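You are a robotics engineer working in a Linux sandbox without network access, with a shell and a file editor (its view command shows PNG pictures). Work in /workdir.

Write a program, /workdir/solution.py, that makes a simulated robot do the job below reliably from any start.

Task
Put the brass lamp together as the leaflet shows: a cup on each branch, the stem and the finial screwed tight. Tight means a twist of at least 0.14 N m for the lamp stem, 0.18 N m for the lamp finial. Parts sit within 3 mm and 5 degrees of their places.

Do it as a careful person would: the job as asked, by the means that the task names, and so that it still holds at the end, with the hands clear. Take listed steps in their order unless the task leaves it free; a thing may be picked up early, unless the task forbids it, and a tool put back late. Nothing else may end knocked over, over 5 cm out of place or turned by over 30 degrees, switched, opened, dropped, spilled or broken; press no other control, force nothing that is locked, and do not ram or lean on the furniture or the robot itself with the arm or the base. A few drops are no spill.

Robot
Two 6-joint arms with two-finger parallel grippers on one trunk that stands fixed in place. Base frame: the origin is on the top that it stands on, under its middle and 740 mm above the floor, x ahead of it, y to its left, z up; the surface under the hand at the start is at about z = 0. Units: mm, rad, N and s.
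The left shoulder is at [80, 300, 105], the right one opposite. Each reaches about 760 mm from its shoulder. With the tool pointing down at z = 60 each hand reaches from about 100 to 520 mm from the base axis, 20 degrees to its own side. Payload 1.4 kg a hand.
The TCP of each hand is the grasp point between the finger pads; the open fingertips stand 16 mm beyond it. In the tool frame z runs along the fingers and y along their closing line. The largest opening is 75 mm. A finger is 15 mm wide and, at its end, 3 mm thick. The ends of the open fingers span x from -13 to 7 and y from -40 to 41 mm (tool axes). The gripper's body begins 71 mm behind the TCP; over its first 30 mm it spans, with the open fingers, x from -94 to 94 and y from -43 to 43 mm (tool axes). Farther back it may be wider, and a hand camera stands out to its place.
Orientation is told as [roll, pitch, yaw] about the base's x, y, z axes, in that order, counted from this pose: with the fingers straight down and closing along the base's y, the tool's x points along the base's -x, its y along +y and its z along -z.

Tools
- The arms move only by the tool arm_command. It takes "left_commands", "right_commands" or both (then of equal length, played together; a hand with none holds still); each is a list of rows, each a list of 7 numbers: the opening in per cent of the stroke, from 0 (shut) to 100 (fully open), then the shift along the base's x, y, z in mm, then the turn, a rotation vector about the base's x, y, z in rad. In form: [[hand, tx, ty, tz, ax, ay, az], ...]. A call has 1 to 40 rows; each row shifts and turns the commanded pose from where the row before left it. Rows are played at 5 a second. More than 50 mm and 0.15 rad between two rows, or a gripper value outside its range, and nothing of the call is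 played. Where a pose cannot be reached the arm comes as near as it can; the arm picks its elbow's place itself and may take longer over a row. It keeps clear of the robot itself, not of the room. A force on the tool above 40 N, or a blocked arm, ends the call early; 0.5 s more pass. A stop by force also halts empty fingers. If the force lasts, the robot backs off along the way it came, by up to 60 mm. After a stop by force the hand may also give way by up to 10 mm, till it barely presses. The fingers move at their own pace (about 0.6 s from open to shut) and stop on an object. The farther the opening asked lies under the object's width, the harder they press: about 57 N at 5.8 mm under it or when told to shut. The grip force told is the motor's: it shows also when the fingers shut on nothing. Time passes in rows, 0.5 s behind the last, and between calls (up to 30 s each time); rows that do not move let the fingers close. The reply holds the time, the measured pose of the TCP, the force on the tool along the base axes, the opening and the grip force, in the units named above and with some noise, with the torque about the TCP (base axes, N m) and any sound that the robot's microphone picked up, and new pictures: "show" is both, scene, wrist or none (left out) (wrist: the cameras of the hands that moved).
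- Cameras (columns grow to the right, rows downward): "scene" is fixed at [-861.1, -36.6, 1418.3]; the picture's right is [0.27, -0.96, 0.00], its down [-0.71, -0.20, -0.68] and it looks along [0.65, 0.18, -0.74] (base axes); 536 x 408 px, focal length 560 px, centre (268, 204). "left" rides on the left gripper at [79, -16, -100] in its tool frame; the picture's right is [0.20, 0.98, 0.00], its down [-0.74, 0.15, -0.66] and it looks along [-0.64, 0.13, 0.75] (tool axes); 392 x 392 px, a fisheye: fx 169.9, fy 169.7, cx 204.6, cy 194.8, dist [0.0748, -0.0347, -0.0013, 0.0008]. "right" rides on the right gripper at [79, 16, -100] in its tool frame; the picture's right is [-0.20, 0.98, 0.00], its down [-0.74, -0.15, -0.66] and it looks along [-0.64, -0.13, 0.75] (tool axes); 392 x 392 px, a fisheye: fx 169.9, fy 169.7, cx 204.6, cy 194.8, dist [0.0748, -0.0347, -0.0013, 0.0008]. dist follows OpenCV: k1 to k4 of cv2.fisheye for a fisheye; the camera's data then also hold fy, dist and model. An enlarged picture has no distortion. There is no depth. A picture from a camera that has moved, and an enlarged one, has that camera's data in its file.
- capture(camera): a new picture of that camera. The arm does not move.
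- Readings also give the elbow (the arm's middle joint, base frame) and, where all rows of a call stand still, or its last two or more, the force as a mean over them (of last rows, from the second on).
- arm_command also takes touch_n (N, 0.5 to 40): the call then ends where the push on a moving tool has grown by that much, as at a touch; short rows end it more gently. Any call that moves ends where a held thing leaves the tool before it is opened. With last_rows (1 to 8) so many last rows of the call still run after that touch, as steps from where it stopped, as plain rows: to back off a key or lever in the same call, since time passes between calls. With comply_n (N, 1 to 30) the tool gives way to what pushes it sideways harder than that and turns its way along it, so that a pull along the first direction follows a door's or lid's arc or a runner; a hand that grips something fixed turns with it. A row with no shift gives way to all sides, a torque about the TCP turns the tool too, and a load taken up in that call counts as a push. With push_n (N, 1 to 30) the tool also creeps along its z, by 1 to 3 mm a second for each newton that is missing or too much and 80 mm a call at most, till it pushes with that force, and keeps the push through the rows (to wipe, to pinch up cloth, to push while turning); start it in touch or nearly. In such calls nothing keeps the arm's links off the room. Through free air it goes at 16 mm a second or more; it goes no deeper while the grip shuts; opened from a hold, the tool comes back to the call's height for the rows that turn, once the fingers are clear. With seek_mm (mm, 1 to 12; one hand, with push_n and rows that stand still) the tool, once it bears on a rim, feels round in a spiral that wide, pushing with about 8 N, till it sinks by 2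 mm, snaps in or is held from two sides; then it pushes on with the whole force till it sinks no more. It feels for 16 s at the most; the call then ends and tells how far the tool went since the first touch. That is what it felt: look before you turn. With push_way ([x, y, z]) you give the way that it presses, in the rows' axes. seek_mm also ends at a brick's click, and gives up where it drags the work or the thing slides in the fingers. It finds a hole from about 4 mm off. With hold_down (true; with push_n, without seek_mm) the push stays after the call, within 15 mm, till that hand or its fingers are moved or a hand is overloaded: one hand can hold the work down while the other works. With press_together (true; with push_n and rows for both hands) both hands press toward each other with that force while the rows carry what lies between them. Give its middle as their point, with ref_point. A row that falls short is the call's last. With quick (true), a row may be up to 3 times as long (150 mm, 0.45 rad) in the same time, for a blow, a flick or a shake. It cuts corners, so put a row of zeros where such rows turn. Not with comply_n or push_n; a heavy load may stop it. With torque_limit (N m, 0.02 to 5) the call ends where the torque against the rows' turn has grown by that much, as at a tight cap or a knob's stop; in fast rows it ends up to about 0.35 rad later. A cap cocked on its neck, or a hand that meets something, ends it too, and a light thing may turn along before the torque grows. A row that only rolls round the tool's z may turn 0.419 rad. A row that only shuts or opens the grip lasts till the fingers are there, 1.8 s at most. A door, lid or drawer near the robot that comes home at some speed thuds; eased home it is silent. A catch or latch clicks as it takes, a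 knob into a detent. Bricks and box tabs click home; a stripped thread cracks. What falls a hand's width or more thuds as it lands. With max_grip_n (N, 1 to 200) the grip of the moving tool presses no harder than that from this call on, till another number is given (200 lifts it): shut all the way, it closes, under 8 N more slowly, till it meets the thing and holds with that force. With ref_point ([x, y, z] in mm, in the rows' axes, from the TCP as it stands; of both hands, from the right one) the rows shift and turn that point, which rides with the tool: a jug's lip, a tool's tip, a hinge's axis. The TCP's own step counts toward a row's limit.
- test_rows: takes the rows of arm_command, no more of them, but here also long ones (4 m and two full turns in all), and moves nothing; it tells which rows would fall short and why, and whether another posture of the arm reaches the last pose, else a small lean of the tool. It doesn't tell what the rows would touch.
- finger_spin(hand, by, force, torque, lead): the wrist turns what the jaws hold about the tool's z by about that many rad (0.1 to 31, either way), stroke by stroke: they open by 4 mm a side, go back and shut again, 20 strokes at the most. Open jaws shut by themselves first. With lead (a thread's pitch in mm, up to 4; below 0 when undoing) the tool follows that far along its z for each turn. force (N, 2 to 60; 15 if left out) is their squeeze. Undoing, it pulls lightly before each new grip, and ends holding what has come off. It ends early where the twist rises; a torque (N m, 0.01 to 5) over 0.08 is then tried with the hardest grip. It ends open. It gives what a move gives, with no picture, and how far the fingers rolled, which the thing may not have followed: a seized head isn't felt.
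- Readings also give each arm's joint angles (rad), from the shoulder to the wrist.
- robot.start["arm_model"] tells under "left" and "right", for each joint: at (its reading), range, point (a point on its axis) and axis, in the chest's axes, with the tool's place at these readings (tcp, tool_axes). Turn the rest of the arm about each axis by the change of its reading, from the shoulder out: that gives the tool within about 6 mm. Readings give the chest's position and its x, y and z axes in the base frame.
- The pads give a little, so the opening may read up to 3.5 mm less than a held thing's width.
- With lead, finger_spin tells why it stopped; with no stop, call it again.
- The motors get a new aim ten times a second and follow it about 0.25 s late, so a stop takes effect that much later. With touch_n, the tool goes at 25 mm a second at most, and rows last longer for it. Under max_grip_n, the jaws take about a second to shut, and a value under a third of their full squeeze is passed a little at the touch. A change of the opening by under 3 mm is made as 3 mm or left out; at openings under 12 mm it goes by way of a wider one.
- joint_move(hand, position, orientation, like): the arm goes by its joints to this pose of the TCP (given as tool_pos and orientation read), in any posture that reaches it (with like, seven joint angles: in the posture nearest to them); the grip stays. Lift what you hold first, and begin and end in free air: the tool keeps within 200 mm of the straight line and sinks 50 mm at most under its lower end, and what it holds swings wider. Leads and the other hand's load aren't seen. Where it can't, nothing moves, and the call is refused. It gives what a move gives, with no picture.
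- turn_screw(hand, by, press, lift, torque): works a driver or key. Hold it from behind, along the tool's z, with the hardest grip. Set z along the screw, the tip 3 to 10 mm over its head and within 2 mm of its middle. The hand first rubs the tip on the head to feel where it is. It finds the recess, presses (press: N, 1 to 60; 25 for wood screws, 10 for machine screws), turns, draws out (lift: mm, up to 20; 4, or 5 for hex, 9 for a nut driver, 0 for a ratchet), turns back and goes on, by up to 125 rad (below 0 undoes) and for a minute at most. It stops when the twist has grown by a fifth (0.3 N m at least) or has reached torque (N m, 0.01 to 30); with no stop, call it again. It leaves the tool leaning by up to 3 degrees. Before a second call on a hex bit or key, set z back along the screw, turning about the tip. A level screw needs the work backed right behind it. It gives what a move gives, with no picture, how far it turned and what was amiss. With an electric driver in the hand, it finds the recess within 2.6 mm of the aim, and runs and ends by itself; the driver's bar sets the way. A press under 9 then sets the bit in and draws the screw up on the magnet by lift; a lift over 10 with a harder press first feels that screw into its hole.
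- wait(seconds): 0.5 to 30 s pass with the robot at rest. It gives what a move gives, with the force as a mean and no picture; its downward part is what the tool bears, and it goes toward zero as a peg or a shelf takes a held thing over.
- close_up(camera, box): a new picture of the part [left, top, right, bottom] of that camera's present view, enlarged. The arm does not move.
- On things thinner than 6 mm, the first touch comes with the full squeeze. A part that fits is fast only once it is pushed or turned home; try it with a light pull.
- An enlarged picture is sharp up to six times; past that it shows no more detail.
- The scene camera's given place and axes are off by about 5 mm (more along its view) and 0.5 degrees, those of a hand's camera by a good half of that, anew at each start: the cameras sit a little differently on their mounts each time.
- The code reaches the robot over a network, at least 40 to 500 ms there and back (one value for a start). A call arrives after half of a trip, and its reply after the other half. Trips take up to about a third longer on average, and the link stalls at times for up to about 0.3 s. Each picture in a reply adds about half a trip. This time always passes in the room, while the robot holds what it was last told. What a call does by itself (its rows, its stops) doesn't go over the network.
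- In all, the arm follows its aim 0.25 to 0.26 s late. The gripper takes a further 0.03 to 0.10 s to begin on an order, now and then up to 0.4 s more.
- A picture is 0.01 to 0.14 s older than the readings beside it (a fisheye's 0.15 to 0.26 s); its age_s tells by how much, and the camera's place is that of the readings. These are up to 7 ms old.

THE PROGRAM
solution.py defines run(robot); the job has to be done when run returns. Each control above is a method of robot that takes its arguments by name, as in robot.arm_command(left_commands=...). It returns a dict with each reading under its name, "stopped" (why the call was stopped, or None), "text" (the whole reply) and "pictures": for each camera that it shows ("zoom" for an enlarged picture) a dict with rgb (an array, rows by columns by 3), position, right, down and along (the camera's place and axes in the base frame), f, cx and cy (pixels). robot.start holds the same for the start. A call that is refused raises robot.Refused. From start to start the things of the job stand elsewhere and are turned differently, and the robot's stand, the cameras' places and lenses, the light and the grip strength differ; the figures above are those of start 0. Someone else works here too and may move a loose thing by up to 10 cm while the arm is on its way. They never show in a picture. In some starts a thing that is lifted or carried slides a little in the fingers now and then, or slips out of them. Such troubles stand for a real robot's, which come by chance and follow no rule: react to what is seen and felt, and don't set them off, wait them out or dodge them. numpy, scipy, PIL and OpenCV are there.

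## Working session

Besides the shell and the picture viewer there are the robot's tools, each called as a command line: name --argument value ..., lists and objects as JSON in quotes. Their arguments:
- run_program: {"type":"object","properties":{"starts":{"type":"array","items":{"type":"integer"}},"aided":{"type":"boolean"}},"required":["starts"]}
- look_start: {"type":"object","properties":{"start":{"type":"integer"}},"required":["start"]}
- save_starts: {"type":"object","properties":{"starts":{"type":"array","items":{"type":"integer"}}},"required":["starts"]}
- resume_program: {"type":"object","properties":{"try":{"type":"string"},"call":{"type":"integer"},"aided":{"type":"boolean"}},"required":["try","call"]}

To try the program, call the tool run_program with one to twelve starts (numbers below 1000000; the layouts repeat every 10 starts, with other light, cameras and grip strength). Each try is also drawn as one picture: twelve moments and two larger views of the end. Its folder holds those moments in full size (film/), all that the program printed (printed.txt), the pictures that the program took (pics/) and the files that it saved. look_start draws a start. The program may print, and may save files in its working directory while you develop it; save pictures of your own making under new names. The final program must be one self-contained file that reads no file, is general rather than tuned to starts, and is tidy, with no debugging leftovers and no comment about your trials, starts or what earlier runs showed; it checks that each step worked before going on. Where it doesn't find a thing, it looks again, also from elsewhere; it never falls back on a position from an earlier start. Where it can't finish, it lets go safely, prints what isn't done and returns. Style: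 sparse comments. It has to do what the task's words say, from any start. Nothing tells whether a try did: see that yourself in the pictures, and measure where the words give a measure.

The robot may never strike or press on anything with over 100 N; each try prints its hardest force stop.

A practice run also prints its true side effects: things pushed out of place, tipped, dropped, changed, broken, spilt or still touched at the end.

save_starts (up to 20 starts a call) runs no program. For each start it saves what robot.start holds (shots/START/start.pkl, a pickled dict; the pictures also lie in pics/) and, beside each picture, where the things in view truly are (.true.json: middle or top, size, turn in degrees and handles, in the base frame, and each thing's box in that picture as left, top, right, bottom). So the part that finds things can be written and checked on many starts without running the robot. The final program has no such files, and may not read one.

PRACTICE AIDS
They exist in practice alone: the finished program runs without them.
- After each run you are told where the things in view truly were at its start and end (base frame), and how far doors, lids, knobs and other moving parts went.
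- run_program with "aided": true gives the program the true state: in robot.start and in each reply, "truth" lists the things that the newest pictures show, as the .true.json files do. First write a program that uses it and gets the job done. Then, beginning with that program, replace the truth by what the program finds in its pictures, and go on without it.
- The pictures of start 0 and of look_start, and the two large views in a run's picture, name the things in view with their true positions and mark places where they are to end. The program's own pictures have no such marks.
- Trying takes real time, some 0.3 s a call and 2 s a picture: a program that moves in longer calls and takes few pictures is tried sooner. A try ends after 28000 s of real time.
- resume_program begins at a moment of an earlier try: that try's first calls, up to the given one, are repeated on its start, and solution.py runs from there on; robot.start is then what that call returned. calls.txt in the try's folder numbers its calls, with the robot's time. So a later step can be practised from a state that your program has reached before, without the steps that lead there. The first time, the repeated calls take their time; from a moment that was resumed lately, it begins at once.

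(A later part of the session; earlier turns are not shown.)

```bash
cd /workdir/src; cat j_handle.py k_plan.py
```

```text
# ---------------------------------------------------------------- picking up and fitting

class Seat:
    """Where a part goes: on host at local, entered from depth above; a thread bites at the height bite."""

    def __init__(self, kind, host, local, depth=0., bite=0.):
        self.kind, self.host, self.local, self.depth, self.bite = kind, host, local, depth, bite
        self.part, self.done = None, False

    @property
    def T(self):
        return self.host.T @ self.local

    def offset(self, thing):
        """A part's sideways offset, its height and its tilt (with its turn, for a branch)."""
        D = inv(self.T) @ thing.T
        return norm(D[:2, 3]), D[2, 3], norm(rotvec(D)) if self.kind == 'branch' else angle(D[:3, 2], EZ)

    def holds(self, thing, height=0.):
        aside, above, tilt = self.offset(thing)
        return aside < 2.5 and -2.5 < above < height + 2 and tilt < 4.5 * DEG


def must(stopped):
    if stopped:
        raise Trouble(stopped)


def sight(world, arm, thing):
    """Looks for a thing where it should be, then a little farther round."""
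    if world.look(arm, thing)[0]:
        return True
    thing.loosen(thing.freedom(4, 7))
    arm.loosen(8)
    return world.look(arm, thing)[0] or world.look(None, thing)[0]


def approach(world, arm, thing, tool, opening):
    """Brings the open fingers round a thing; the tool's pose follows what is seen on the way."""
    planned, relative = thing.T, inv(thing.T) @ tool
    arm.opening, world.attempt = opening, tool
    far = arm.joints(np.array([backed(tool, 70), backed(tool, 50)]))
    stages = (70, 30, 12) if leeway(far).min() > .04 and Space(world, arm).clearance(far, opening).min() > 8 else (30, 12)
    travel(world, arm, arm.joints(backed(tool, stages[0])))
    for distance in stages:
        if distance != stages[0]:
            must(arm.glide(backed(thing.T @ relative, distance), rest=1))
        if not (sight(world, arm, thing) if distance == stages[0] else world.look(arm, thing)[0] or sight(world, arm, thing)):
            if not thing.seat:
                world.forget(thing)
            raise Trouble(f'the {thing.kind} is not where it was')
        if thing.moved_from(planned) > 7:
            world.attempt = None
            raise Trouble(f'the {thing.kind} has moved')
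    must(arm.glide(thing.T @ relative, mm=4))
    settle(arm, thing.T @ relative, .9, 2)


def pick(world, leg, thing):
    arm, stop, g = leg.arm, leg.first, leg.g
    approach(world, arm, thing, stop.tools[g, leg.i], stop.opening(g, leg.i))
    arm.grip(0, rest=3)
    trace('gripped', thing.kind, stop.grasps.width[g], arm.width, arm.squeeze)
    if not max(stop.grasps.width[g] - 6, 1.5) < arm.width < stop.grasps.width[g] + 4:
        arm.grip(stop.opening(g, leg.i), rest=3)
        arm.glide(backed(arm.T, 30))
        thing.loosen(thing.freedom(3, 5))
        raise Trouble(f'missed the {thing.kind}')
    askew = stop.skew[leg.i] / DEG
    thing.reset(arm, inv(stop.grasps.G[g]), spread(1.2 + .12 * askew, 2 + .25 * askew))
    thing.moves += 1
    arm.hold(thing)
    must(arm.glide(*[raised(arm.T, stop.rise * k / 4) for k in range(1, 5)], mm=6.5, rest=1))
    check_hold(world, arm, False)
    trace('in hand', untwist(stop.grasps.G[g] @ thing.local) / [1, 1, 1, DEG, DEG, DEG], arm.width, arm.force)


def check_hold(world, arm, strict=True):
    """Sees how the held thing sits in the fingers now."""
    thing = arm.held
    if not arm.still_holds():
        raise Trouble(f'lost the {thing.kind}')
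    for mm, degrees in ((.3, 1), (3, 7), (6, 18)):
        thing.loosen(spread(mm, degrees))
        if world.look(arm, thing)[0]:
            return
    if not world.look(None, thing)[0] and strict:
        raise Trouble(f'cannot see how the {thing.kind} is held')


def over(T, arm, near):
    """The tool's pose that holds the thing at the pose T, a round one spun so that the tool is like near."""
    thing = arm.held
    if thing.kind != 'branch':
        R = T[:3, :3].T @ near[:3, :3] @ thing.local[:3, :3]
        T = T @ pose(rz(np.arctan2(R[1, 0] - R[0, 1], R[0, 0] + R[1, 1])))
    return T @ inv(thing.local)


def bring(world, arm, seat, near):
    """Carries the held thing to just above its seat; returns the tool's pose by the thing's height."""
    def goal(height):
        return over(raised(seat.T, height), arm, near)

    def usable(*heights):
        q = arm.joints(np.array([goal(h) for h in heights]))
        if leeway(q).min() < .01 or Space(world, arm).clearance(q, arm.width + 8).min() < .5:
            raise Trouble(f'the {arm.held.kind} cannot be set down as it is held')

    world.attempt = near
    usable(0, seat.depth + 16)
    travel(world, arm, arm.joints(goal(seat.depth + 16)))
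    check_hold(world, arm, seat.host is not world.table)
    usable(0, seat.depth + 16)
    return goal


def line_up(world, arm, seat, goal):
    thing, host = arm.held, seat.host
    mouth = apply(seat.T, 22 * np.r_[np.eye(3), -np.eye(3)] + [0, 0, seat.depth])
    world.foot.loosen(world.foot.freedom(.3, .3))
    if not (world.look(arm, host)[0] | world.look(None, host)[0]):
        world.foot.loosen(world.foot.freedom(4, 4))
        if not (world.look(None, world.foot)[0] | world.look(arm, host)[0]):
            raise Trouble(f'cannot see where the {thing.kind} goes')
    for height in (6, 3):
        settle(arm, goal(seat.depth + height), .8, 2)
        points = np.vstack([mouth, apply(thing.T, thing.shape.hull)])
        world.look(None, thing, host, points=points)
        if not world.look(arm, thing, host, points=points)[0]:
            check_hold(world, arm)
    settle(arm, goal(seat.depth + 2), .45)
    trace('lined up', np.round(seat.offset(thing), 2))


def work_down(arm, seat, goal, height, press):
    """Lowers the held thing to a height; where it catches, it is eased round in small circles."""
    for radius in (0, 1.2, 2.2, 3.2):
        T = goal(height - press - radius)
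        way = [shift(radius * np.cos(a), radius * np.sin(a)) @ T for a in np.arange(20 if radius else 0) * np.pi / 5]
        must(arm.glide(*way, T, mm=1.5 if height > seat.depth - 8 else 3, trust=0, rest=2))
        trace('lowered', height, radius, np.round(seat.offset(arm.held), 2), arm.force, arm.torque)
        if seat.offset(arm.held)[1] < height + 1.3:
            return True
    return False


def let_go(arm, away=30):
    opening = min(arm.width + PLAY - 2, STROKE)
    arm.grip(opening, rest=2)
    arm.hold(None)
    if arm.glide(backed(arm.T, away), rest=1):
        arm.glide(raised(arm.T, 12), rest=1)


def insert(world, arm, seat, near):
    """Fits the held thing on its seat, lets go and sees that it sits there."""
    thing, goal = arm.held, bring(world, arm, seat, near)
    for _ in range(3):
        line_up(world, arm, seat, goal)
        if work_down(arm, seat, goal, seat.depth - 4, 2) and work_down(arm, seat, goal, seat.bite, 1.5):
            break
        must(arm.glide(goal(seat.depth + 12), mm=3, rest=1))
        arm.loosen(6)
        check_hold(world, arm)
    else:
        raise Trouble(f'the {thing.kind} does not go home')
    spun = inv(seat.T) @ thing.T
    thing.reset(seat.host, seat.local @ pose(rz(heading(spun[:3, 0]) * (thing.kind != 'branch')), (0, 0, seat.bite)),
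                spread((.5, .5, 1.5), (1, 1, 1)))
    thing.seat, seat.part = seat, thing
    let_go(arm)
    seen = sight(world, arm, thing)
    trace('placed', thing.kind, seen, np.round(seat.offset(thing), 2))
    if not seen:
        world.forget(thing)
        raise Trouble(f'the {thing.kind} did not stay on')
    world.look(None, thing)
    if not seat.holds(thing, seat.bite):
        thing.seat = seat.part = None
        raise Trouble(f'the {thing.kind} does not sit right')


def put_down(world, arm, T, near):
    thing, seat = arm.held, Seat(arm.held.kind, world.table, T)
    goal = bring(world, arm, seat, near)
    settle(arm, goal(5), .8, 2)
    world.look(arm, thing)
    must(arm.glide(goal(-1.5), mm=1.5, trust=0, rest=2))
    thing.propped = False
    thing.reset(None, goal(0) @ thing.local, spread(.1, .1))
    thing.loosen(thing.freedom(1.5, 3))
    let_go(arm)
    if all(abs(T[2, 2] - rest[2, 2]) > .02 for rest in RESTS[thing.kind]) or not sight(world, arm, thing):
        world.forget(thing)


def stroke_grasp(world, arm, thing):
    """The grasp that can be swung farthest round a thing: its score, the tool's first pose, the width and the arc."""
    stop = Stop(Space(world, arm, [thing, world.other(arm)]), GRASPS[thing.kind], thing.seat.T, 4)
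    hope = stop.grasps.merit + .8 * np.minimum((stop.hope > -np.inf).sum(1), 14)
    best = (-np.inf, None, 0, 0)
    for g in np.argsort(-hope)[:60]:
        if hope[g] <= best[0]:
            break
        free = [stop.hope[g, s] > -np.inf and stop.gap(g, s) > 3.5 for s in range(36)]
        n, s = max((next((n for n in range(14) if not free[s - n]), 14), s) for s in range(36))
        if n > 3 and stop.grasps.merit[g] + .8 * n > best[0]:
            best = (stop.grasps.merit[g] + .8 * n, stop.tools[g, s], stop.grasps.width[g], (n - 1) * 10 * DEG)
    return best


def screw(world, arm, thing, tool, width, arc):
    """Turns a thing down its thread, stroke by stroke, until it twice stops the hand with the full twist."""
    seat, opening, stops = thing.seat, width + PLAY - 2, 0
    limit = TIGHT[thing.kind] + .08
    make_room(world, arm, thing.middle)
    start = inv(seat.T) @ tool
    approach(world, arm, thing, raised(tool, seat.offset(thing)[1]), opening)

    def turned(a, down=0.):
        return seat.T @ pose(rz(-a), (0, 0, max(seat.offset(thing)[1], 0) - down)) @ start

    for _ in range(int(5.5 * 2 * np.pi / arc)):
        settle(arm, turned(0), .6, 2)
        arm.grip(0, rest=3)
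        if abs(arm.width - width + 1) > 5:
            raise Trouble(f'missed the {thing.kind}')
        angles = np.linspace(0, arc, int(arc / (.04 if stops else .09)) + 2)[1:]
        before = arm.torque[2]
        stopped = arm.glide(*[turned(a, .4 + .3 * a) for a in angles], rad=.12, trust=0, rest=1, torque_limit=limit)
        went = np.clip(-heading((inv(seat.T) @ arm.T @ inv(start))[:3, 0]), 0, arc)
        trace('stroke', round(went / DEG), stopped, before, arm.torque, arm.width, np.round(seat.offset(thing), 2))
        arm.grip(opening, rest=2)
        thing.nudge(np.array([0, 0, -min(PITCH * went / (2 * np.pi), max(seat.offset(thing)[1], 0)), 0, 0, 0]))
        thing.loosen(spread((.1, .1, .3), .2))
        world.foot.loosen(world.foot.freedom(*((1.5, 2) if stopped else (.4, .4))))
        world.look(None, thing, world.foot)
        world.look(arm, thing)
        stops = stops + 1 if stopped and 'torque' in stopped and (went < .5 or not stops) else 0
        if stops >= 2 and seat.holds(thing, -.7):
            let_go(arm)
            return
        if stops > 3:
            break
        must(arm.glide(*[turned(a) for a in np.linspace(went, 0, int(went / .13) + 2)[1:]], mm=12, rad=.14, rest=1))
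    let_go(arm)
    raise Trouble(f'the {thing.kind} does not get tight')
# ---------------------------------------------------------------- what to do with a part

def finished_lamp(world):
    """Points on the parts that are not yet on the lamp, at their places."""
    return [apply(T, SURFACE[kind][::3]) for kind, T in lamp_poses(world.foot.T)]


def spots(world, thing, arms):
    """Free places on the table that suit these arms, the best first."""
    grid = np.stack(np.meshgrid(np.arange(60, 640, 20.), np.arange(-600, 600, 20.), [0.]), -1).reshape(-1, 3)
    taken = [apply(t.T, SURFACE[t.kind][::7]) for t in world.things if t is not thing]
    taken = np.vstack(taken + world.props + finished_lamp(world) + [MAST[:, :3]] + [a.base.T[:3, 3] + beads(-100 * EY, 100 * EY, 20)[:, :3] for a in world.arms.values()])
    room = np.minimum(cKDTree(taken[:, :2]).query(grid[:, :2])[0], world.margin(grid)) - thing.shape.radius
    score = np.minimum(room, 70) - sum(.25 * np.maximum(np.abs(norm(grid - arm.base.T[:3, 3] * [1, 1, 0]) - 330) - 50, 0) for arm in arms)
    chosen = []
    for k in np.argsort(-score):
        if room[k] > 15 and all(norm(grid[k] - p) > 70 for p in chosen) and len(chosen) < 6:
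            chosen.append(grid[k])
    return chosen


def lying_at(kind, spot, ways):
    """Poses of a part at rest on a spot."""
    for rest in RESTS[kind][:ways]:
        for a in range(0, 360, 30) if kind == 'branch' or abs(rest[2, 2]) < .9 else [0]:
            yield pose(rz(a * DEG), spot) @ rest


def tipping_at(kind, spot):
    """Poses over a spot from which an upturned part falls onto its side or upright."""
    for drop in (0, 15, 30):
        for tilt in dict(cup=(100, 110), dish=(45, 70)).get(kind, ()):
            for a in range(0, 360, 30):
                R, shape = rz(a * DEG) @ ry(tilt * DEG), SHAPES[kind]
                yield pose(R, spot + np.r_[-(R @ shape.middle)[:2], drop - (shape.hull @ R[2]).min()])


class Options:
    """The carries that are open to a thing, from where it is now."""

    def __init__(self, world, thing):
        self.world, self.thing, self.grasps = world, thing, GRASPS[thing.kind]
        self.holder = thing.parent if thing.parent in world.arms.values() else None
        self.spaces = {arm: Space(world, arm, [thing, world.other(arm)]) for arm in world.arms.values()}
        if self.holder:
            self.here = {self.holder: InHand(self.holder)}
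        else:
            self.here = {arm: Stop(space, self.grasps, thing.T, thing.lift, True) for arm, space in self.spaces.items()}
            self.here = {arm: stop for arm, stop in self.here.items() if Leg(stop, ANYWHERE)}

    def toll(self, arm):
        return 0 if arm.calibrated else 7

    def to(self, T, rise, least=-20.):
        """The best carry to the pose T."""
        legs = [Leg(stop, Stop(self.spaces[arm], stop.grasps, T, rise), least + self.toll(arm)) for arm, stop in self.here.items()]
        return max(filter(None, legs), key=lambda leg: leg.score - self.toll(leg.arm), default=None)

    def by_table(self, seats, least):
        """The best carry to a spot from which the thing can go on to a seat later."""
        world, kind, best = self.world, self.thing.kind, None
        later = {arm: Space(world, arm, [self.thing, world.other(arm)], finished_lamp(world)[:5 if kind == 'branch' else None])
                 for arm in self.spaces}
        for arm in sorted(self.spaces, key=lambda a: norm(a.base.T[:3, 3] - world.foot.middle)):
            ends = [Stop(self.spaces[arm], self.grasps, seat.T, seat.depth + 16) for seat in seats]
            for giver in sorted(self.here, key=lambda a: a is not arm):
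                for spot in spots(world, self.thing, {arm, giver}):
                    for T in lying_at(kind, spot, 2 if kind in ('stem', 'finial') else 1):
                        start = Stop(later[arm], self.grasps, T, 25)
                        onward = max(Leg(start, end, least + self.toll(arm)).score for end in ends) - self.toll(arm)
                        leg = self.to(T, 16, least - 8) if onward > least + .1 else None
                        if leg:
                            best, least = leg, min(onward, leg.score + 8 - self.toll(leg.arm))
                    if best and least > 12:
                        return best
        return best

    def nearer(self):
        """Any carry that leaves the thing in a handier place, as upright as can be."""
        world, thing = self.world, self.thing
        fitter = min(world.arms.values(), key=lambda a: norm(a.base.T[:3, 3] - world.focus))
        places = [spot for arm in self.here for arms in ({arm, fitter}, {arm}) for spot in spots(world, thing, arms)[:2]]
        poses = [T for spot in np.unique(places, axis=0) for T in lying_at(thing.kind, spot, 3)]
        if thing.T[2, 2] < -.7 or self.holder:
            poses += [T for spot in places[-2:] for T in tipping_at(thing.kind, spot)]
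        rank = [-round(T[2, 2], 1) + .03 * apply(T, thing.shape.hull)[:, 2].min() + .01 * world.rng.random() for T in poses]
        return next(filter(None, (self.to(poses[k], 16) for k in np.argsort(rank))), None)


def carry(world, thing, leg, seat=None):
    """Takes a thing to its seat or, without one, to the table."""
    arm, near = leg.arm, leg.second.tools[leg.g, leg.j]
    trace('carry', arm.side, thing.kind, thing.middle.round(), 'to', leg.second.T[:3, 3].round(), bool(seat), round(leg.score, 1), leg.first.grasps.width[leg.g])
    if prepare(world, arm):
        return
    make_room(world, arm, thing.middle, near[:3, 3])
    if not arm.held:
        pick(world, leg, thing)
    if seat:
        insert(world, arm, seat, near)
    else:
        put_down(world, arm, leg.second.T, near)


def rake_stroke(world, arm, thing):
    """The tool's poses for the stroke of the shut fingers that catches a thing best, or None."""
    space, points = Space(world, arm, [thing, world.other(arm)]), apply(thing.T, SURFACE[thing.kind])
    centre = points.mean(0) * [1, 1, 0]
    line = pose(rz(heading(centre - arm.base.T[:3, 3])), centre)
    points, out = apply(inv(line), points), line[:3, 0]
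    points = points[np.abs(points[:, 1]) < 16]
    fingers = hand_balls(0, arm.mount[:3, 3])[:2 * len(FINGER)] - [5, 0, 16, 0]
    fingers, places, strokes = fingers[fingers[:, 2] > -40], np.arange(points[:, 0].min(), points[:, 0].max() + 28, 3), []
    for tilt in np.arange(36, 84, 3) * DEG:
        for roll in np.arange(-105, 106, 15) * DEG:
            R = ry(-tilt) @ rz(roll) @ DOWN
            balls = moved(pose(R), fingers)
            k, n = np.nonzero(np.abs(balls[:, 1:2] - points[:, 1]) < balls[:, 3:] + .8)
            room = (balls[k, 3] + .8) ** 2 - (balls[k, 1] - points[n, 1]) ** 2 - (balls[k, 0] - points[n, 0] + places[:, None]) ** 2
            resting_on = np.where(room > 0, np.sqrt(np.abs(room)) + points[n, 2] - balls[k, 2], 0).max(1, initial=0)
            hand = moved(pose(R, -R @ [5, 0, 16]), hand_balls(0, arm.mount[:3, 3]))
            height = np.maximum(resting_on - 3, 4 - (hand[:, 2] - hand[:, 3]).min())
            catch = np.maximum.accumulate(resting_on) - height
            tools = line @ np.array([pose(R, [x, 0, z] - R @ [5, 0, 16]) for x, z in zip(places, height)])
            ok = (catch > 3.5) & (leeway(arm.joints(tools, 0)) > -.1)
            strokes += zip((np.minimum(catch, 14) - .05 * places - 2 * np.maximum(resting_on - height, 0) / 3)[ok], tools[ok])
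    strokes.sort(key=lambda stroke: -stroke[0])
    tools = np.array([T for _, T in strokes]).reshape(-1, 4, 4)
    for T in tools[leeway(arm.joints(tools, 2)) > .02][:200]:
        way = np.array([raised(T, 28)] + [shift(*-d * out) @ T for d in (0, 25, 50, 75)])
        q = arm.joints(way, 2)
        if leeway(q).min() > .02 and space.clearance(q, 0).min() > 4:
            trace('rake', T, next(s for s, S in strokes if (S == T).all()))
            return way


def rake(world, thing):
    """Draws a thing that is too far off for a pinch toward the robot."""
    arm = min(world.arms.values(), key=lambda a: norm(a.base.T[:3, 3] - thing.middle))
    if prepare(world, arm):
        return
    way, before = rake_stroke(world, arm, thing), thing.T
    if way is None:
        thing.moves += 1
        raise Trouble(f'the {thing.kind} is out of reach')
    make_room(world, arm, thing.middle)
    arm.opening = 0
    travel(world, arm, arm.joints(way[0], 2))
    if sight(world, arm, thing):
        if thing.moved_from(before) > 4:
            return
        way = shift(*thing.middle - apply(before, thing.shape.middle)) @ way
        arm.glide(way[1], mm=3, trust=0, rest=2)
        arm.glide(*way[2:], mm=3, trust=0, rest=3)
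        arm.glide(raised(way[-1], 45), rest=3)
    world.forget(thing)
```

```bash
cd /workdir/src; cat m_main.py; cat ../dev/harness.py
```

```text
# ---------------------------------------------------------------- the job

TIGHT = dict(stem=.14, finial=.18)
PITCH = 1.25
# kind: its host, its poses on the host, the depth of the fit, the height where a thread bites
JOINTS = dict(
    branch=('foot', [pose(rz(k * 72 * DEG)) @ shift(30, 0, 87) for k in range(5)], 20, 0),
    cup=('branch', [shift(76.3, 0, 37.1)], 12.1, 0),
    stem=('foot', [shift(z=109)], 10, 3.4),
    dish=('stem', [shift(z=75.7)], 63.1, 0),
    spacer=('stem', [shift(z=85.7)], 53.1, 0),
    bowl=('stem', [shift(z=107.7)], 31.1, 0),
    finial=('stem', [shift(z=129.8)], 9, 3.4),
)


def lamp_poses(foot):
    poses = [('foot', foot)]
    for kind, (host, places, _, _) in JOINTS.items():
        poses += [(kind, T @ place) for name, T in list(poses) if name == host for place in places]
    return poses[1:]


def seats_of(world, kind):
    host, places, depth, bite = JOINTS[kind]
    hosts = [t for t in world.things if t.kind == host and (t.seat or t is world.foot)]
    return [t.seats.setdefault((kind, k), Seat(kind, t, place, depth, bite)) for t in hosts for k, place in enumerate(places)]


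def loose(world, kind):
    return [t for t in world.things if t.kind == kind and not t.seat]


def advance(world, kind, seats):
    """Makes the next carry toward filling these empty seats."""
    things = world.held or loose(world, kind)
    options = [Options(world, thing) for thing in things]
    if things[0].kind != kind or world.held and world.setbacks > 3:
        return relocate(world, options[0])
    legs = [[o.to(seat.T, seat.depth + 16) for seat in seats] for o in options]
    scores = np.array([[leg.score - o.toll(leg.arm) if leg else -30 for leg in row] for o, row in zip(options, legs)])
    i, j = max(zip(*linear_sum_assignment(np.clip(scores, 0, 20) + .01 * scores, maximize=True)), key=lambda pair: scores[pair])
    trace('scores', scores.round().tolist())
    if scores[i, j] < 8 - 8 * things[i].moves:
        i = max(range(len(things)), key=lambda k: bool(options[k].here) + .001 * scores[k].max() - .1 * things[k].moves)
        j = np.argmax(scores[i])
        detour = options[i].by_table(seats, max(scores[i, j] + 4, -10))
        if detour:
            return carry(world, things[i], detour)
    if legs[i][j]:
        return carry(world, things[i], legs[i][j], seats[j])
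    relocate(world, options[i])


def relocate(world, options):
    if not options.here:
        return rake(world, options.thing)
    leg = options.nearer()
    if not leg:
        raise Trouble(f'no place for the {options.thing.kind}')
    carry(world, options.thing, leg)


def hemmed_in(world):
    """The loose things that no hand could take once the lamp has grown."""
    lamp, found = finished_lamp(world), []
    for thing in [t for kind in JOINTS for t in loose(world, kind)]:
        others = [t for t in world.things if t.kind in JOINTS and not t.seat] + list(world.arms.values())
        stops = (Stop(Space(world, arm, others, lamp[:5 if thing.kind == 'branch' else None]), GRASPS[thing.kind], thing.T, 25, True)
                 for arm in world.arms.values())
        if not thing.moves and not any(Leg(stop, ANYWHERE, 2) for stop in stops):
            found.append(thing)
    return sorted(found, key=lambda t: norm(t.middle[:2] - world.foot.middle[:2]))


def clear_round_foot(world):
    """Moves one thing that the lamp would hem in; tells whether there was one."""
    for thing in world.held or hemmed_in(world):
        options = Options(world, thing)
        seats = [Seat(thing.kind, world.table, T, JOINTS[kind][2]) for kind, T in lamp_poses(world.foot.T) if kind == thing.kind]
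        leg = options.by_table(seats[:2], -10)
        if leg:
            carry(world, thing, leg)
        else:
            relocate(world, options)
        return True
    return False


def tighten(world, seat):
    thing = seat.part
    choices = [(stroke_grasp(world, arm, thing), arm) for arm in world.arms.values()]
    (score, *grasp), arm = max(choices, key=lambda c: c[0][0] + 7 * c[1].calibrated)
    if score == -np.inf:
        raise Trouble(f'no hand can turn the {thing.kind}')
    if not prepare(world, arm):
        screw(world, arm, thing, *grasp)
        seat.done = True


def regain(world, kind, seats):
    """Looks for a missing part, on the table and on these empty seats."""
    near = [seat for seat in seats if world.last_seen is not None and norm(seat.T[:2, 3] - world.last_seen[:2]) < 50]
    found = any(found_on(world, seat) for seat in near) or search(world, [kind]) or any(found_on(world, seat) for seat in seats)
    world.last_seen = None
    if not found:
        world.setbacks += 3
        raise Trouble(f'a {kind} is not to be found')


def next_step(world):
    """Does the next thing that the lamp lacks; tells whether there was one."""
    for kind in JOINTS:
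        seats = seats_of(world, kind)
        empty = [seat for seat in seats if not seat.part]
        if len(loose(world, kind)) < len(empty) and (world.last_seen is not None or not loose(world, kind)):
            regain(world, kind, empty)
            return True
        if empty:
            advance(world, kind, empty)
            return True
        if kind in TIGHT and not seats[0].done:
            tighten(world, seats[0])
            return True
    return False


def recover(world):
    """Takes stock after a step has failed, and opens hands that hold nothing."""
    reply = world.robot.wait(seconds=1.5)
    for arm in world.arms.values():
        arm.note(reply)
        if arm.held and not arm.still_holds():
            world.forget(arm.held)
            world.attempt = None
            arm.hold(None)
        if not arm.held and (arm.opening == 0 or abs(arm.width - arm.opening) > 4):
            arm.grip(min(arm.width + PLAY, STROKE), rest=3)
    if world.attempt is not None:
        world.failed = world.failed[-7:] + [world.attempt]


def keep_at(world, step, most):
    """Repeats a step until it has nothing left to do, or fails time after time."""
    world.setbacks = 0
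    for _ in range(most):
        world.attempt = None
        try:
            review(world)
            if not (world.foot or search(world, ['foot'])):
                return
            if not step(world):
                return
            world.setbacks = 0
        except (Trouble, world.robot.Refused) as trouble:
            print('Trouble:', trouble)
            recover(world)
            world.setbacks += 1
            if world.setbacks > 9:
                return


def get_ready(world):
    """Calibrates the arm that is nearer to the foot; tells whether that was due."""
    return prepare(world, min(world.arms.values(), key=lambda a: norm(a.base.T[:3, 3] - world.foot.middle)))


def withdraw(world):
    """Sets down what is still held and folds both arms away."""
    for arm in world.arms.values():
        for _ in range(3):
            try:
                if arm.held:
                    relocate(world, Options(world, arm.held))
            except Trouble:
                recover(world)
        if arm.held:
            space, cargo = Space(world, arm), cargo_of(arm.held, arm.held.local)
            way = np.array([raised(arm.T, -d) for d in np.arange(0, arm.T[2, 3], 4)])
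            arm.glide(*way[:max(1, np.argmin(np.r_[space.clearance(arm.joints(way), arm.width, cargo) > 2, False]))], mm=4)
            world.forget(arm.held)
            let_go(arm)
        park(world, arm)


def lacking(world):
    notes = []
    for kind in JOINTS:
        seats = seats_of(world, kind)
        count = sum(bool(seat.part) for seat in seats)
        if count < COUNTS[kind]:
            notes.append(f'{COUNTS[kind] - count} x {kind} not fitted')
        elif kind in TIGHT and not seats[0].done:
            notes.append(f'{kind} not tight')
    return notes


def assemble(world):
    keep_at(world, next_step, 110)
    withdraw(world)
    if not lacking(world):
        keep_at(world, next_step, 20)
        withdraw(world)


def run(robot):
    world = World(robot)
    survey(world)
    keep_at(world, get_ready, 4)
    if world.foot:
        search(world, list(JOINTS))
        keep_at(world, clear_round_foot, 20)
        assemble(world)
    notes = lacking(world)
    print('Not done: ' + ', '.join(notes) + '.' if notes else 'The lamp is assembled.')
import os
os.environ['OMP_NUM_THREADS']='1';os.environ['OPENBLAS_NUM_THREADS']='1'
exec(open('/workdir/dev/lib.py').read())
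import traceback,builtins,sys
cv2.setNumThreads(1)
NAMES.update(rack='branch holder',can='furniture polish can');KINDS={v:k for k,v in NAMES.items()}
class JLog:
    n=0
    def __len__(s):return s.n
    def append(s,e):
        e['rgb']=cv2.imencode('.jpg',e['rgb'],[cv2.IMWRITE_JPEG_QUALITY,95])[1];e['call']=ROBOT.n;e['truth']=ROBOT.truth
        with open('log.pkl','ab') as f:pickle.dump(e,f)
        s.n+=1
LOG=JLog();VERB[0]=1
def print(*a,**k):
    with open('trace.txt','a') as f:builtins.print('#%d'%ROBOT.n,*a,file=f)
    if a and str(a[0])=='Trouble:':SHORT.append('#%d %s'%(ROBOT.n,a[1]))
    if a and str(a[0]).startswith(('Not done','The lamp')):SHORT.append(a[0])
SHORT=[]
class Proxy:
    def __init__(s):s.r=None;s.n=0;s.truth=None;s.t=0
    def __reduce__(s):return 'ROBOT'
    def __getattr__(s,k):
        v=getattr(s.r,k)
        if k in('start','Refused'):return v
        def f(**kw):
            r=v(**kw);s.n+=1;s.t=r.get('time',s.t)
            if r.get('truth') is not None:s.truth=r['truth']
            if r.get('stopped'):print('   stopped:',r['stopped'])
            t=r.get('text','')
            for l in t.split('\n'):
                if 'sound' in l or 'hear' in l:print('   ',l)
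            return r
        return f
ROBOT=Proxy()
def compare(w,truth,big=0):
    out=[];left=list(w.things)
    for t in truth:
        if t['name'] not in KINDS:continue
        k=KINDS[t['name']];c=np.array(t['centre'])
        near=sorted((x for x in left if x.kind==k),key=lambda x:norm(x.middle-c))
        if not near or norm(near[0].middle-c)>45:out.append('MISS %s%s'%(k,c.round()));continue
        left.remove(near[0]);d=near[0].middle-c
        if norm(d)>=big:out.append('%s %s t%.2f%s'%(k,d.round(),near[0].trust,'p'*near[0].propped))
    return out+['EXTRA %s%s t%.2f'%(x.kind,x.middle.round(),x.trust) for x in left]
def guarded(body):
    def run(robot):
        r=wrap_robot(robot);t0=time.time()
        try:body(r)
        except Exception:
            print(traceback.format_exc());SHORT.append(traceback.format_exc()[-500:])
        builtins.print('calls %d time %.0f real %.0f cpu %.0f'%(ROBOT.n,ROBOT.t,time.time()-t0,time.process_time()),*SHORT[-12:],sep='; ')
    return run
_next,_clear,_run=next_step,clear_round_foot,run
WORLD=[None]
def snap(w):
    WORLD[0]=w
    pickle.dump(w,open('ck%d.pkl'%ROBOT.n,'wb'));print('--- checkpoint',ROBOT.n,'t=%.0f'%ROBOT.t,'cpu=%.0f'%time.process_time())
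    if ROBOT.truth:
        first=not getattr(w,'shown',0);w.shown=1
        out=[x for x in compare(w,ROBOT.truth,0 if first else 5) if first or not x.startswith(('EXTRA','MISS can'))]
        if out:print('truth:',*out,sep='; ')
def next_step(w):snap(w);return _next(w)
def clear_round_foot(w):snap(w);return _clear(w)
def full(robot):_run(robot)
def resumed(folder,n,clear=False):
    def body(robot):
        ROBOT.n=n;w=pickle.load(open('/workdir/runs/%s/ck%d.pkl'%(folder,n),'rb'))
        if clear:keep_at(w,clear_round_foot,20)
        assemble(w)
        SHORT.append(str(lacking(w)))
    return guarded(body)
```

```bash
cd /workdir/src; cat l_find.py
```

```text
# ---------------------------------------------------------------- finding things

COUNTS = dict(foot=1, branch=5, cup=5, stem=1, dish=1, spacer=1, bowl=1, finial=1, rack=1, can=1)
YAWS = dict(foot=np.arange(0, 72, 12), branch=np.arange(0, 360, 7.5), stem=np.arange(0, 360, 7.5), rack=np.arange(0, 360, 5))


def colours(view):
    """Masks of the brass, the wood and the table in a picture."""
    level = np.log(cv2.GaussianBlur(view.rgb.astype(np.float32), (0, 0), 1) + 10)
    red, yellow = level[..., 0] - level[..., 1], level[..., 1] - level[..., 2]
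    glint = (level[..., 0] > 5.5) & (yellow > .15)
    brass = ((yellow > .5) | glint) & (red > -.03)
    dull = ~brass & (red > .22) & (yellow > -.15)
    hue = cv2.GaussianBlur(yellow - .4 * red, (0, 0), 1.5)
    wood = dull & (hue > np.percentile(np.r_[hue[dull], -.1], 30) + .09)
    return brass, wood, dull & ~wood


def morph(mask, how, size):
    return cv2.morphologyEx(mask.astype(np.uint8), how, cv2.getStructuringElement(cv2.MORPH_ELLIPSE, (size, size))) > 0


def on_level(view, camera, pixels, z):
    """Where the rays of these pixels meet the height z."""
    rays = view.rays(pixels) @ camera[:3, :3].T
    return camera[:3, 3] + rays * (z - camera[2, 3]) / np.minimum(rays[..., 2:], -.02)


def covered(world, view, camera, things):
    """The pixels that the robot, the leaflet or these things take up."""
    mask, back = np.zeros((view.h, view.w), np.uint8), inv(camera)
    solids = [apply(t.T, t.shape.faces) for t in things] + ([apply(world.leaflet.T, LEAFLET.faces)] if world.leaflet else [])
    for face in apply(back, np.concatenate(solids + [np.zeros((0, 3, 3))])):
        if face[:, 2].min() > 10:
            cv2.fillConvexPoly(mask, np.clip(view.project(face), -9999, 9999).round().astype(np.int32), 1)
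    balls = moved(back, np.vstack([arm.balls(arm.q, arm.width) for arm in world.arms.values()] + [MAST]))
    balls = balls[(balls[:, 2] > balls[:, 3] + 25)]
    robot = np.zeros_like(mask)
    for u, r in zip(np.clip(view.project(balls[:, :3]), -9999, 9999), view.f * balls[:, 3] / balls[:, 2]):
        cv2.circle(robot, tuple(u.round().astype(int)), int(r), 1, -1)
    return mask > 0, robot > 0


def find_leaflet(world):
    """Finds the leaning leaflet by its bright outline."""
    view, camera = world.view, world.camera.T
    _, robot = covered(world, view, camera, [])
    grey = cv2.morphologyEx(view.rgb.min(2), cv2.MORPH_CLOSE, np.ones((5, 5), np.uint8))
    shade = np.where(robot, np.nan, np.log(cv2.GaussianBlur(grey.astype(np.float32), (0, 0), .7) + 10))
    up, steps = unit(LEAN), np.linspace(.07, .93, 7)
    rim = [(420 * (s - .5) * EY + end * LEAN, out) for s in steps for end, out in ((0, -up), (1, up))]
    rim += [(210 * side * EY + s * LEAN, side * EY) for s in steps for side in (-1, 1)]
    rim, out = np.array(rim).transpose(1, 0, 2)
    most = np.where(out[:, 2] < 0, 1., .4)
    best = np.array([500., 0, 0])
    for spans, step, turn, band in (((15, 22, 15), 22, 5, 20), ((5, 5, 4), 8, 2, 10), ((4, 4, 4), 2.5, .6, 5)):
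        grid = best + np.stack(np.meshgrid(*[np.arange(-n, n + 1) for n in spans]), -1).reshape(-1, 3) * [step, step, turn * DEG]
        scores = np.zeros(len(grid))
        for a in np.unique(grid[:, 2]):
            which = grid[:, 2] == a
            points = np.array([rim - band * out, rim + band * out]) @ rz(a).T + grid[which, None, None] * [1, 1, 0]
            u = view.project(apply(inv(camera), points)).reshape(which.sum(), -1, 2).astype(np.float32)
            seen = cv2.remap(shade, u, None, cv2.INTER_NEAREST, borderValue=np.nan).reshape(-1, 2, len(rim))
            scores[which] = np.nan_to_num(np.clip(seen[:, 0] - seen[:, 1], -most, most), nan=.04).mean(1)
        best = grid[np.argmax(scores)]
    T = pose(rz(best[2]), best * [1, 1, 0])
    trace('leaflet', best / [1, 1, DEG], scores.max())
    if scores.max() < .12:
        return False
    world.leaflet = Frame(world.belief, None, T, spread((30, 30, .1), (.1, .1, 3)))
    world.belief.measure(world.camera, world.leaflet, inv(camera) @ T, np.linalg.inv(spread((3, 3, 50), (5, 5, 1))))
    return True


def find_table(world):
    """The table's outline by its colour, and the wall at its edge behind the leaflet."""
    count, labels, stats, _ = cv2.connectedComponentsWithStats(morph(colours(world.view)[2], cv2.MORPH_OPEN, 5).astype(np.uint8))
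    pixels = np.argwhere(np.isin(labels, [k for k in range(1, count) if stats[k, 4] > 250]))[:, ::-1]
    ground = on_level(world.view, world.camera.T, pixels, 0)[:, :2]
    hull = ConvexHull(np.vstack([ground[norm(ground) < 1500], 50 * SPINS[:, :2, 0]]))
    world.edges = hull.equations
    if world.leaflet:
        T = world.leaflet.T
        back = -(world.edges[:, :2] @ T[:2, 3] + world.edges[:, 2])
        length = norm(np.diff(hull.points[hull.simplices], axis=1)[:, 0]) * (world.edges[:, :2] @ T[:2, 0] > .98) * (back > 120) * (back < 320)
        k = np.argmax(length)
        wall = pose(rz(heading(world.edges[k])), T[:3, 3]) @ shift(back[k]) if length[k] > 250 else T @ shift(LEAN[0] + 20)
        world.wall = Frame(world.belief, world.leaflet, inv(T) @ wall, spread(0, 0))


def guesses(view, camera, blob, ground, kinds):
    """Poses of parts whose outline covers a blob and spares the bare ground, the best first."""
    centre = np.argwhere(blob).mean(0)[::-1]
    back, found = inv(camera), []
    scale = min(apply(back, on_level(view, camera, centre, 15))[2] / view.f / (3. if 'rack' in kinds else 1.6), 1)
    blob, ground = (cv2.resize(m.astype(np.float32), None, fx=scale, fy=scale, interpolation=cv2.INTER_AREA) for m in (blob, ground))
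    rows, columns = np.nonzero(blob > .3)
    low, high = np.array([columns.min(), rows.min()]), np.array([columns.max(), rows.max()]) + 1
    pad = 170
    inside, around = np.pad(1.15 * blob - .85 * ground - .15, pad, constant_values=-.15), np.pad(-blob, pad)
    for kind in kinds:
        for way, rest in enumerate(RESTS[kind]):
            height = apply(rest, SHAPES[kind].middle)[2]
            spot = on_level(view, camera, centre, height) * [1, 1, 0]
            for yaw in YAWS.get(kind, np.arange(0, 360, 15)) if kind in ('foot', 'branch', 'rack') or abs(rest[2, 2]) < .9 else [0]:
                T = pose(rz(yaw * DEG), spot) @ rest
                u = (view.project(apply(back @ T, SURFACE[kind])) + .5) * scale - .5
                corner = u.min(0).round().astype(int) - 3
                u = (u - corner).round().astype(int)
                if u.max() > 2 * pad - 10:
                    continue
                shape = np.zeros(u.max(0)[::-1] + 4, np.uint8)
                shape[u[:, 1], u[:, 0]] = 1
                shape = cv2.morphologyEx(shape, cv2.MORPH_CLOSE, np.ones((2, 2), np.uint8)).astype(np.float32)
                area, size = shape.sum(), np.array(shape.shape[::-1])
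                if not .3 < blob.sum() / area < 12:
                    break
                ring = cv2.dilate(shape, np.ones((5, 5), np.uint8)) - shape
                a = np.maximum(np.minimum(low, high - size) - 5 + pad, 0)
                b = np.maximum(high, low + size) + 5 + pad
                score = sum(cv2.matchTemplate(image[a[1]:b[1], a[0]:b[0]], kernel / kernel.sum(), cv2.TM_CCORR)
                            for image, kernel in ((inside, shape), (around, ring)))
                _, top, _, at = cv2.minMaxLoc(score)
                place = on_level(view, camera, centre + (a - pad + at - corner) / scale, height) * [1, 1, 0]
                found.append((top + .25 * min(area / blob.sum(), 1), kind, way, yaw, shift(*place - spot) @ T))
    chosen = []
    for guess in sorted(found, key=lambda g: -g[0]):
        alike = [c for c in chosen if c[1] == guess[1]]
        if len(alike) < 6 and (guess[1] == 'foot' or not any(c[2] == guess[2] and abs(wrap((c[3] - guess[3]) * DEG)) < .25 for c in alike)):
            chosen.append(guess)
    return [c for c in chosen[:11] if c[0] > max(chosen[0][0] - .3, .25)]


def identify(world, arm, view, blob, ground, kinds):
    """Adds the thing that explains a blob best, if any does."""
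    camera = (arm or world).camera
    back, fits = inv(camera.T), []
    others = [(t.shape, back @ t.T) for t in world.things]
    others.append((Balls(np.vstack([a.balls(a.q, a.width) for a in world.arms.values()] + [MAST])), back))

    def tried(score, kind, way, T, propped=False):
        sight = np.r_[inv(back @ T)[:3, 3], 0, 0, 0]
        cov = about(SHAPES[kind], T, spread(4, 8) if propped else spread((3, 3, .5), (1, 1, 5))) + np.outer(sight, sight) * .01 ** 2
        found = fit(view, SHAPES[kind], back @ T, cov, others, 1)
        flat = pose(rz(rotvec((camera.T @ found.T)[:3, :3] @ T[:3, :3].T)[2])) @ T
        middle = apply(flat, SHAPES[kind].middle)
        flat = shift(*on_level(view, camera.T, view.project(apply(found.T, SHAPES[kind].middle)), middle[2]) - middle) @ flat
        merit = found.quality + .3 * score - .1 * propped - .08 * (way > 0 and kind not in ('stem', 'finial'))
        fits.append((merit, found, score, kind, way, flat, propped))
        return flat

    for score, kind, way, _, T in guesses(view, camera.T, blob, ground, kinds):
        tried(score, kind, way, T)
    for _, found, score, kind, way, T, _ in sorted(fits, key=lambda f: -f[0])[:3]:
        if found.quality < .6 and kind in JOINTS:
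            tried(score, kind, way, tried(score, kind, way, T, True))
    most = max([f[1].quality * f[1].count for f in fits] + [1])
    fits = sorted([(f[0] + .15 * (f[1].quality * f[1].count / most - 1), *f[1:]) for f in fits], key=lambda f: -f[0])
    trace('identify', world, arm, view, fits)
    if not fits or fits[0][0] < .62:
        return None
    merit, found, _, kind, _, flat, propped = fits[0]
    thing = Thing(world.belief, kind, camera.T @ found.T if propped else flat, spread(.15, .25))
    rack = [t for t in world.things if t.kind == 'rack']
    thing.propped = propped or any((np.abs(apply(inv(t.T) @ thing.T, SURFACE[kind])[:, :2]) < [108, 58]).all(1).any() for t in rack)
    thing.loosen(about(thing.shape, thing.T, spread((25, 25, 10 * thing.propped), (6 * thing.propped, 6 * thing.propped, 8))))
    world.belief.measure(camera, thing, found.T, np.linalg.inv(spread(1 + .008 * norm(found.T[:3, 3]), 4)))
    world.things.append(thing)
    thing.trust = merit
    world.study(arm, view, thing)
    return thing


def unexplained(world, arm, view):
    """Blobs of wood or brass on the table that no known thing accounts for: (mask, bare ground, kinds)."""
    camera = (arm or world).camera.T
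    brass, wood, table = colours(view)
    known, robot = covered(world, view, camera, [t for t in world.things if t.kind != 'rack'])
    grain = norm(on_level(view, camera, np.array([view.w, view.h]) / 2, 0) - camera[:3, 3]) / view.f
    size = int(np.clip(4 / grain, 1, 9)) * 2 + 1
    known = morph(known, cv2.MORPH_DILATE, size)
    brass = morph(brass, cv2.MORPH_CLOSE, size) & ~known
    jobs = [(brass, (wood | table) & ~brass, [k for k in COUNTS if k != 'rack'], 110)]
    if not any(t.kind == 'rack' for t in world.things):
        plank = morph(morph(wood & ~morph(brass | known, cv2.MORPH_DILATE, size), cv2.MORPH_OPEN, size), cv2.MORPH_CLOSE, 4 * size + 1)
        jobs.insert(0, (plank, table & ~plank, ['rack'], 4000))
    blobs = []
    for mask, ground, kinds, least in jobs:
        count, labels, stats, centres = cv2.connectedComponentsWithStats(mask.astype(np.uint8))
        for k in 1 + np.argsort(-stats[1:, 4]):
            place, blob = on_level(view, camera, centres[k], 15), labels == k
            if stats[k, 4] * (norm(place - camera[:3, 3]) / view.f) ** 2 > least and norm(place) < 1150:
                if ground[morph(blob, cv2.MORPH_DILATE, 2 * size + 1) & ~blob].mean() > .2:
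                    blobs.append((blob, ground, kinds))
    return blobs


def scan(world, arm, view):
    """Identifies what a picture shows that is not known yet, each blob in a close-up of its own."""
    camera, done = (arm or world).camera, []
    for _ in range(25):
        places = [(on_level(view, camera.T, np.argwhere(b)[::7, ::-1], 10), kinds) for b, _, kinds in unexplained(world, arm, view)]
        places = [(p, kinds) for p, kinds in places if all(norm(p.mean(0) - d) > 10 for d in done)]
        if not places:
            break
        points, kinds = places[0]
        done.append(points.mean(0))
        close = world.enlarge(arm, np.vstack([points + 18 * step for step in (EX, -EX, EY, -EY)]))
        u = close.project(apply(inv(camera.T), points)).astype(int)
        u = u[close.inside(u)]
        blobs = [b for b in unexplained(world, arm, close) if b[2] == kinds and b[0][u[:, 1], u[:, 0]].sum() > .15 * len(u)]
        if blobs:
            identify(world, arm, close, *blobs[0])
    for kind, count in COUNTS.items():
        for thing in sorted((t for t in world.things if t.kind == kind), key=lambda t: -t.trust - 9 * bool(t.parent))[count:]:
            world.things.remove(thing)


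def scan_scene(world, kinds=COUNTS):
    for x in np.linspace(0, .62, 3):
        for y in np.linspace(0, .62, 3):
            box = np.array([x, y, x + .38, y + .38]) * np.tile([world.view.w, world.view.h], 2)
            if missing(world, kinds):
                scan(world, None, View(world.robot.close_up(camera='scene', box=box.tolist())['pictures']['zoom']))


def scan_round(world, arm, place):
    ring = place * [1, 1, 0] + 150 * SPINS[::3, :3, 0]
    scan(world, arm, world.enlarge(arm, ring, 0))


def missing(world, kinds):
    return [kind for kind in kinds if sum(t.kind == kind for t in world.things) < COUNTS[kind]]


def search(world, kinds):
    """Looks for missing things: where one was last seen, with the scene camera, then all over with the hands."""
    ready = [arm for arm in world.arms.values() if arm.calibrated and not arm.held]
    near = world.focus if world.last_seen is None else world.last_seen
    for arm in ready:
        if norm(arm.T[:3, 3] - near) < 200:
            scan_round(world, arm, near)
    scan_scene(world, kinds)
    grid = np.stack(np.meshgrid(np.arange(-100, 850, 170.), np.arange(-700, 800, 170.), [10.]), -1).reshape(-1, 3)
    grid = grid[world.margin(grid) > -120]
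    places = [near * [1, 1, 0]] * 2 + sorted(grid, key=lambda p: norm(p - near))
    for n, place in enumerate(places):
        if not missing(world, kinds):
            return True
        arm = min(world.arms.values(), key=lambda a: norm(a.base.T[:3, 3] - place) - 330 * a.calibrated)
        if 130 < norm(arm.base.T[:2, 3] - place[:2]) < 800 and not arm.held:
            make_room(world, arm, place)
            q = viewpoints(world, arm, place, (260, 440), 25 if arm.calibrated else 45, 100 if norm(place - world.focus) < 400 else 205)
            steep = arm.frames(q)[:, 6, 2, :3] @ arm.mount[:3, 2]
            if go_to_any(world, arm, q[np.argsort(2 * steep + .3 * norm(q - arm.q) * (n != 1))]):
                scan_round(world, arm, place)
                if n % 6 == 1:
                    scan_scene(world, kinds)
    return not missing(world, kinds)


def inspect(world, thing, least=.42):
    """Tells whether the scene camera or, from up to two sides, a hand's camera sees a thing."""
    if world.look(None, thing, least=least + .1)[0]:
        return True
    for arm in [a for a in world.arms.values() if a.calibrated and not a.held and norm(a.base.T[:3, 3] - thing.middle) < 650][:1]:
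        make_room(world, arm, thing.middle)
        for far in (0, 1):
            q = viewpoints(world, arm, thing.middle, (170, 300), 25, 80)
            if go_to_any(world, arm, q[np.argsort(np.abs(norm(q - arm.q) - far))]) and world.look(arm, thing, least=least)[0]:
                return True
    return False


def review(world):
    """Checks that there is brass wherever a part should be; drops those that are gone and looks for them."""
    view = world.view = View(world.robot.capture(camera='scene')['pictures']['scene'])
    brass = morph(colours(view)[0], cv2.MORPH_DILATE, 3)
    robot, gone = morph(covered(world, view, world.camera.T, [])[1], cv2.MORPH_DILATE, 7), []
    for thing in [t for t in world.things if t.kind not in ('rack', 'can') and t not in world.held]:
        u = view.project(apply(inv(world.camera.T) @ thing.T, SURFACE[thing.kind])).round().astype(int)
        x, y = u[view.inside(u)].T
        shown = brass[y, x][~robot[y, x]]
        if len(shown) > .6 * len(u) and shown.mean() < (.7 if thing.kind == 'foot' else .4):
            trace('doubt', thing.kind, thing.middle.round(), shown.mean())
            bears = any(seat.part for seat in thing.seats.values())
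            thing.loosen(thing.freedom(*((8, 6) if thing is world.foot else (.3, .5) if thing.seat else (3, 4))))
            if not (inspect(world, thing) if thing.seat else world.look(None, thing)[0]) and not bears:
                world.forget(thing)
                gone.append(thing.kind)
    scan_scene(world, gone)


def found_on(world, seat):
    """Tells whether a part that was lost has come to rest on this seat."""
    thing = Thing(world.belief, seat.kind, seat.T, spread(0, 0))
    thing.reset(seat.host, seat.local @ shift(z=seat.bite), spread((.5, .5, 1.5), 1))
    world.things.append(thing)
    if inspect(world, thing, .52) and seat.holds(thing, seat.bite):
        thing.seat, seat.part = seat, thing
    else:
        world.things.remove(thing)
    return bool(seat.part)


def survey(world):
    """Lifts the hands out of the scene camera's view and finds the things."""
    for arm in world.arms.values():
        arm.follow([np.r_[arm.q[0], FOLDED[0]]])
    for again in range(3):
        world.view = View(world.robot.capture(camera='scene')['pictures']['scene'])
        world.leaflet or find_leaflet(world)
        world.wall or find_table(world)
        if not again:
            park(world, world.arms['left'])
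        scan_scene(world)
        if world.leaflet and world.foot:
            break
        park(world, world.arms['left' if again else 'right'], .6)
```

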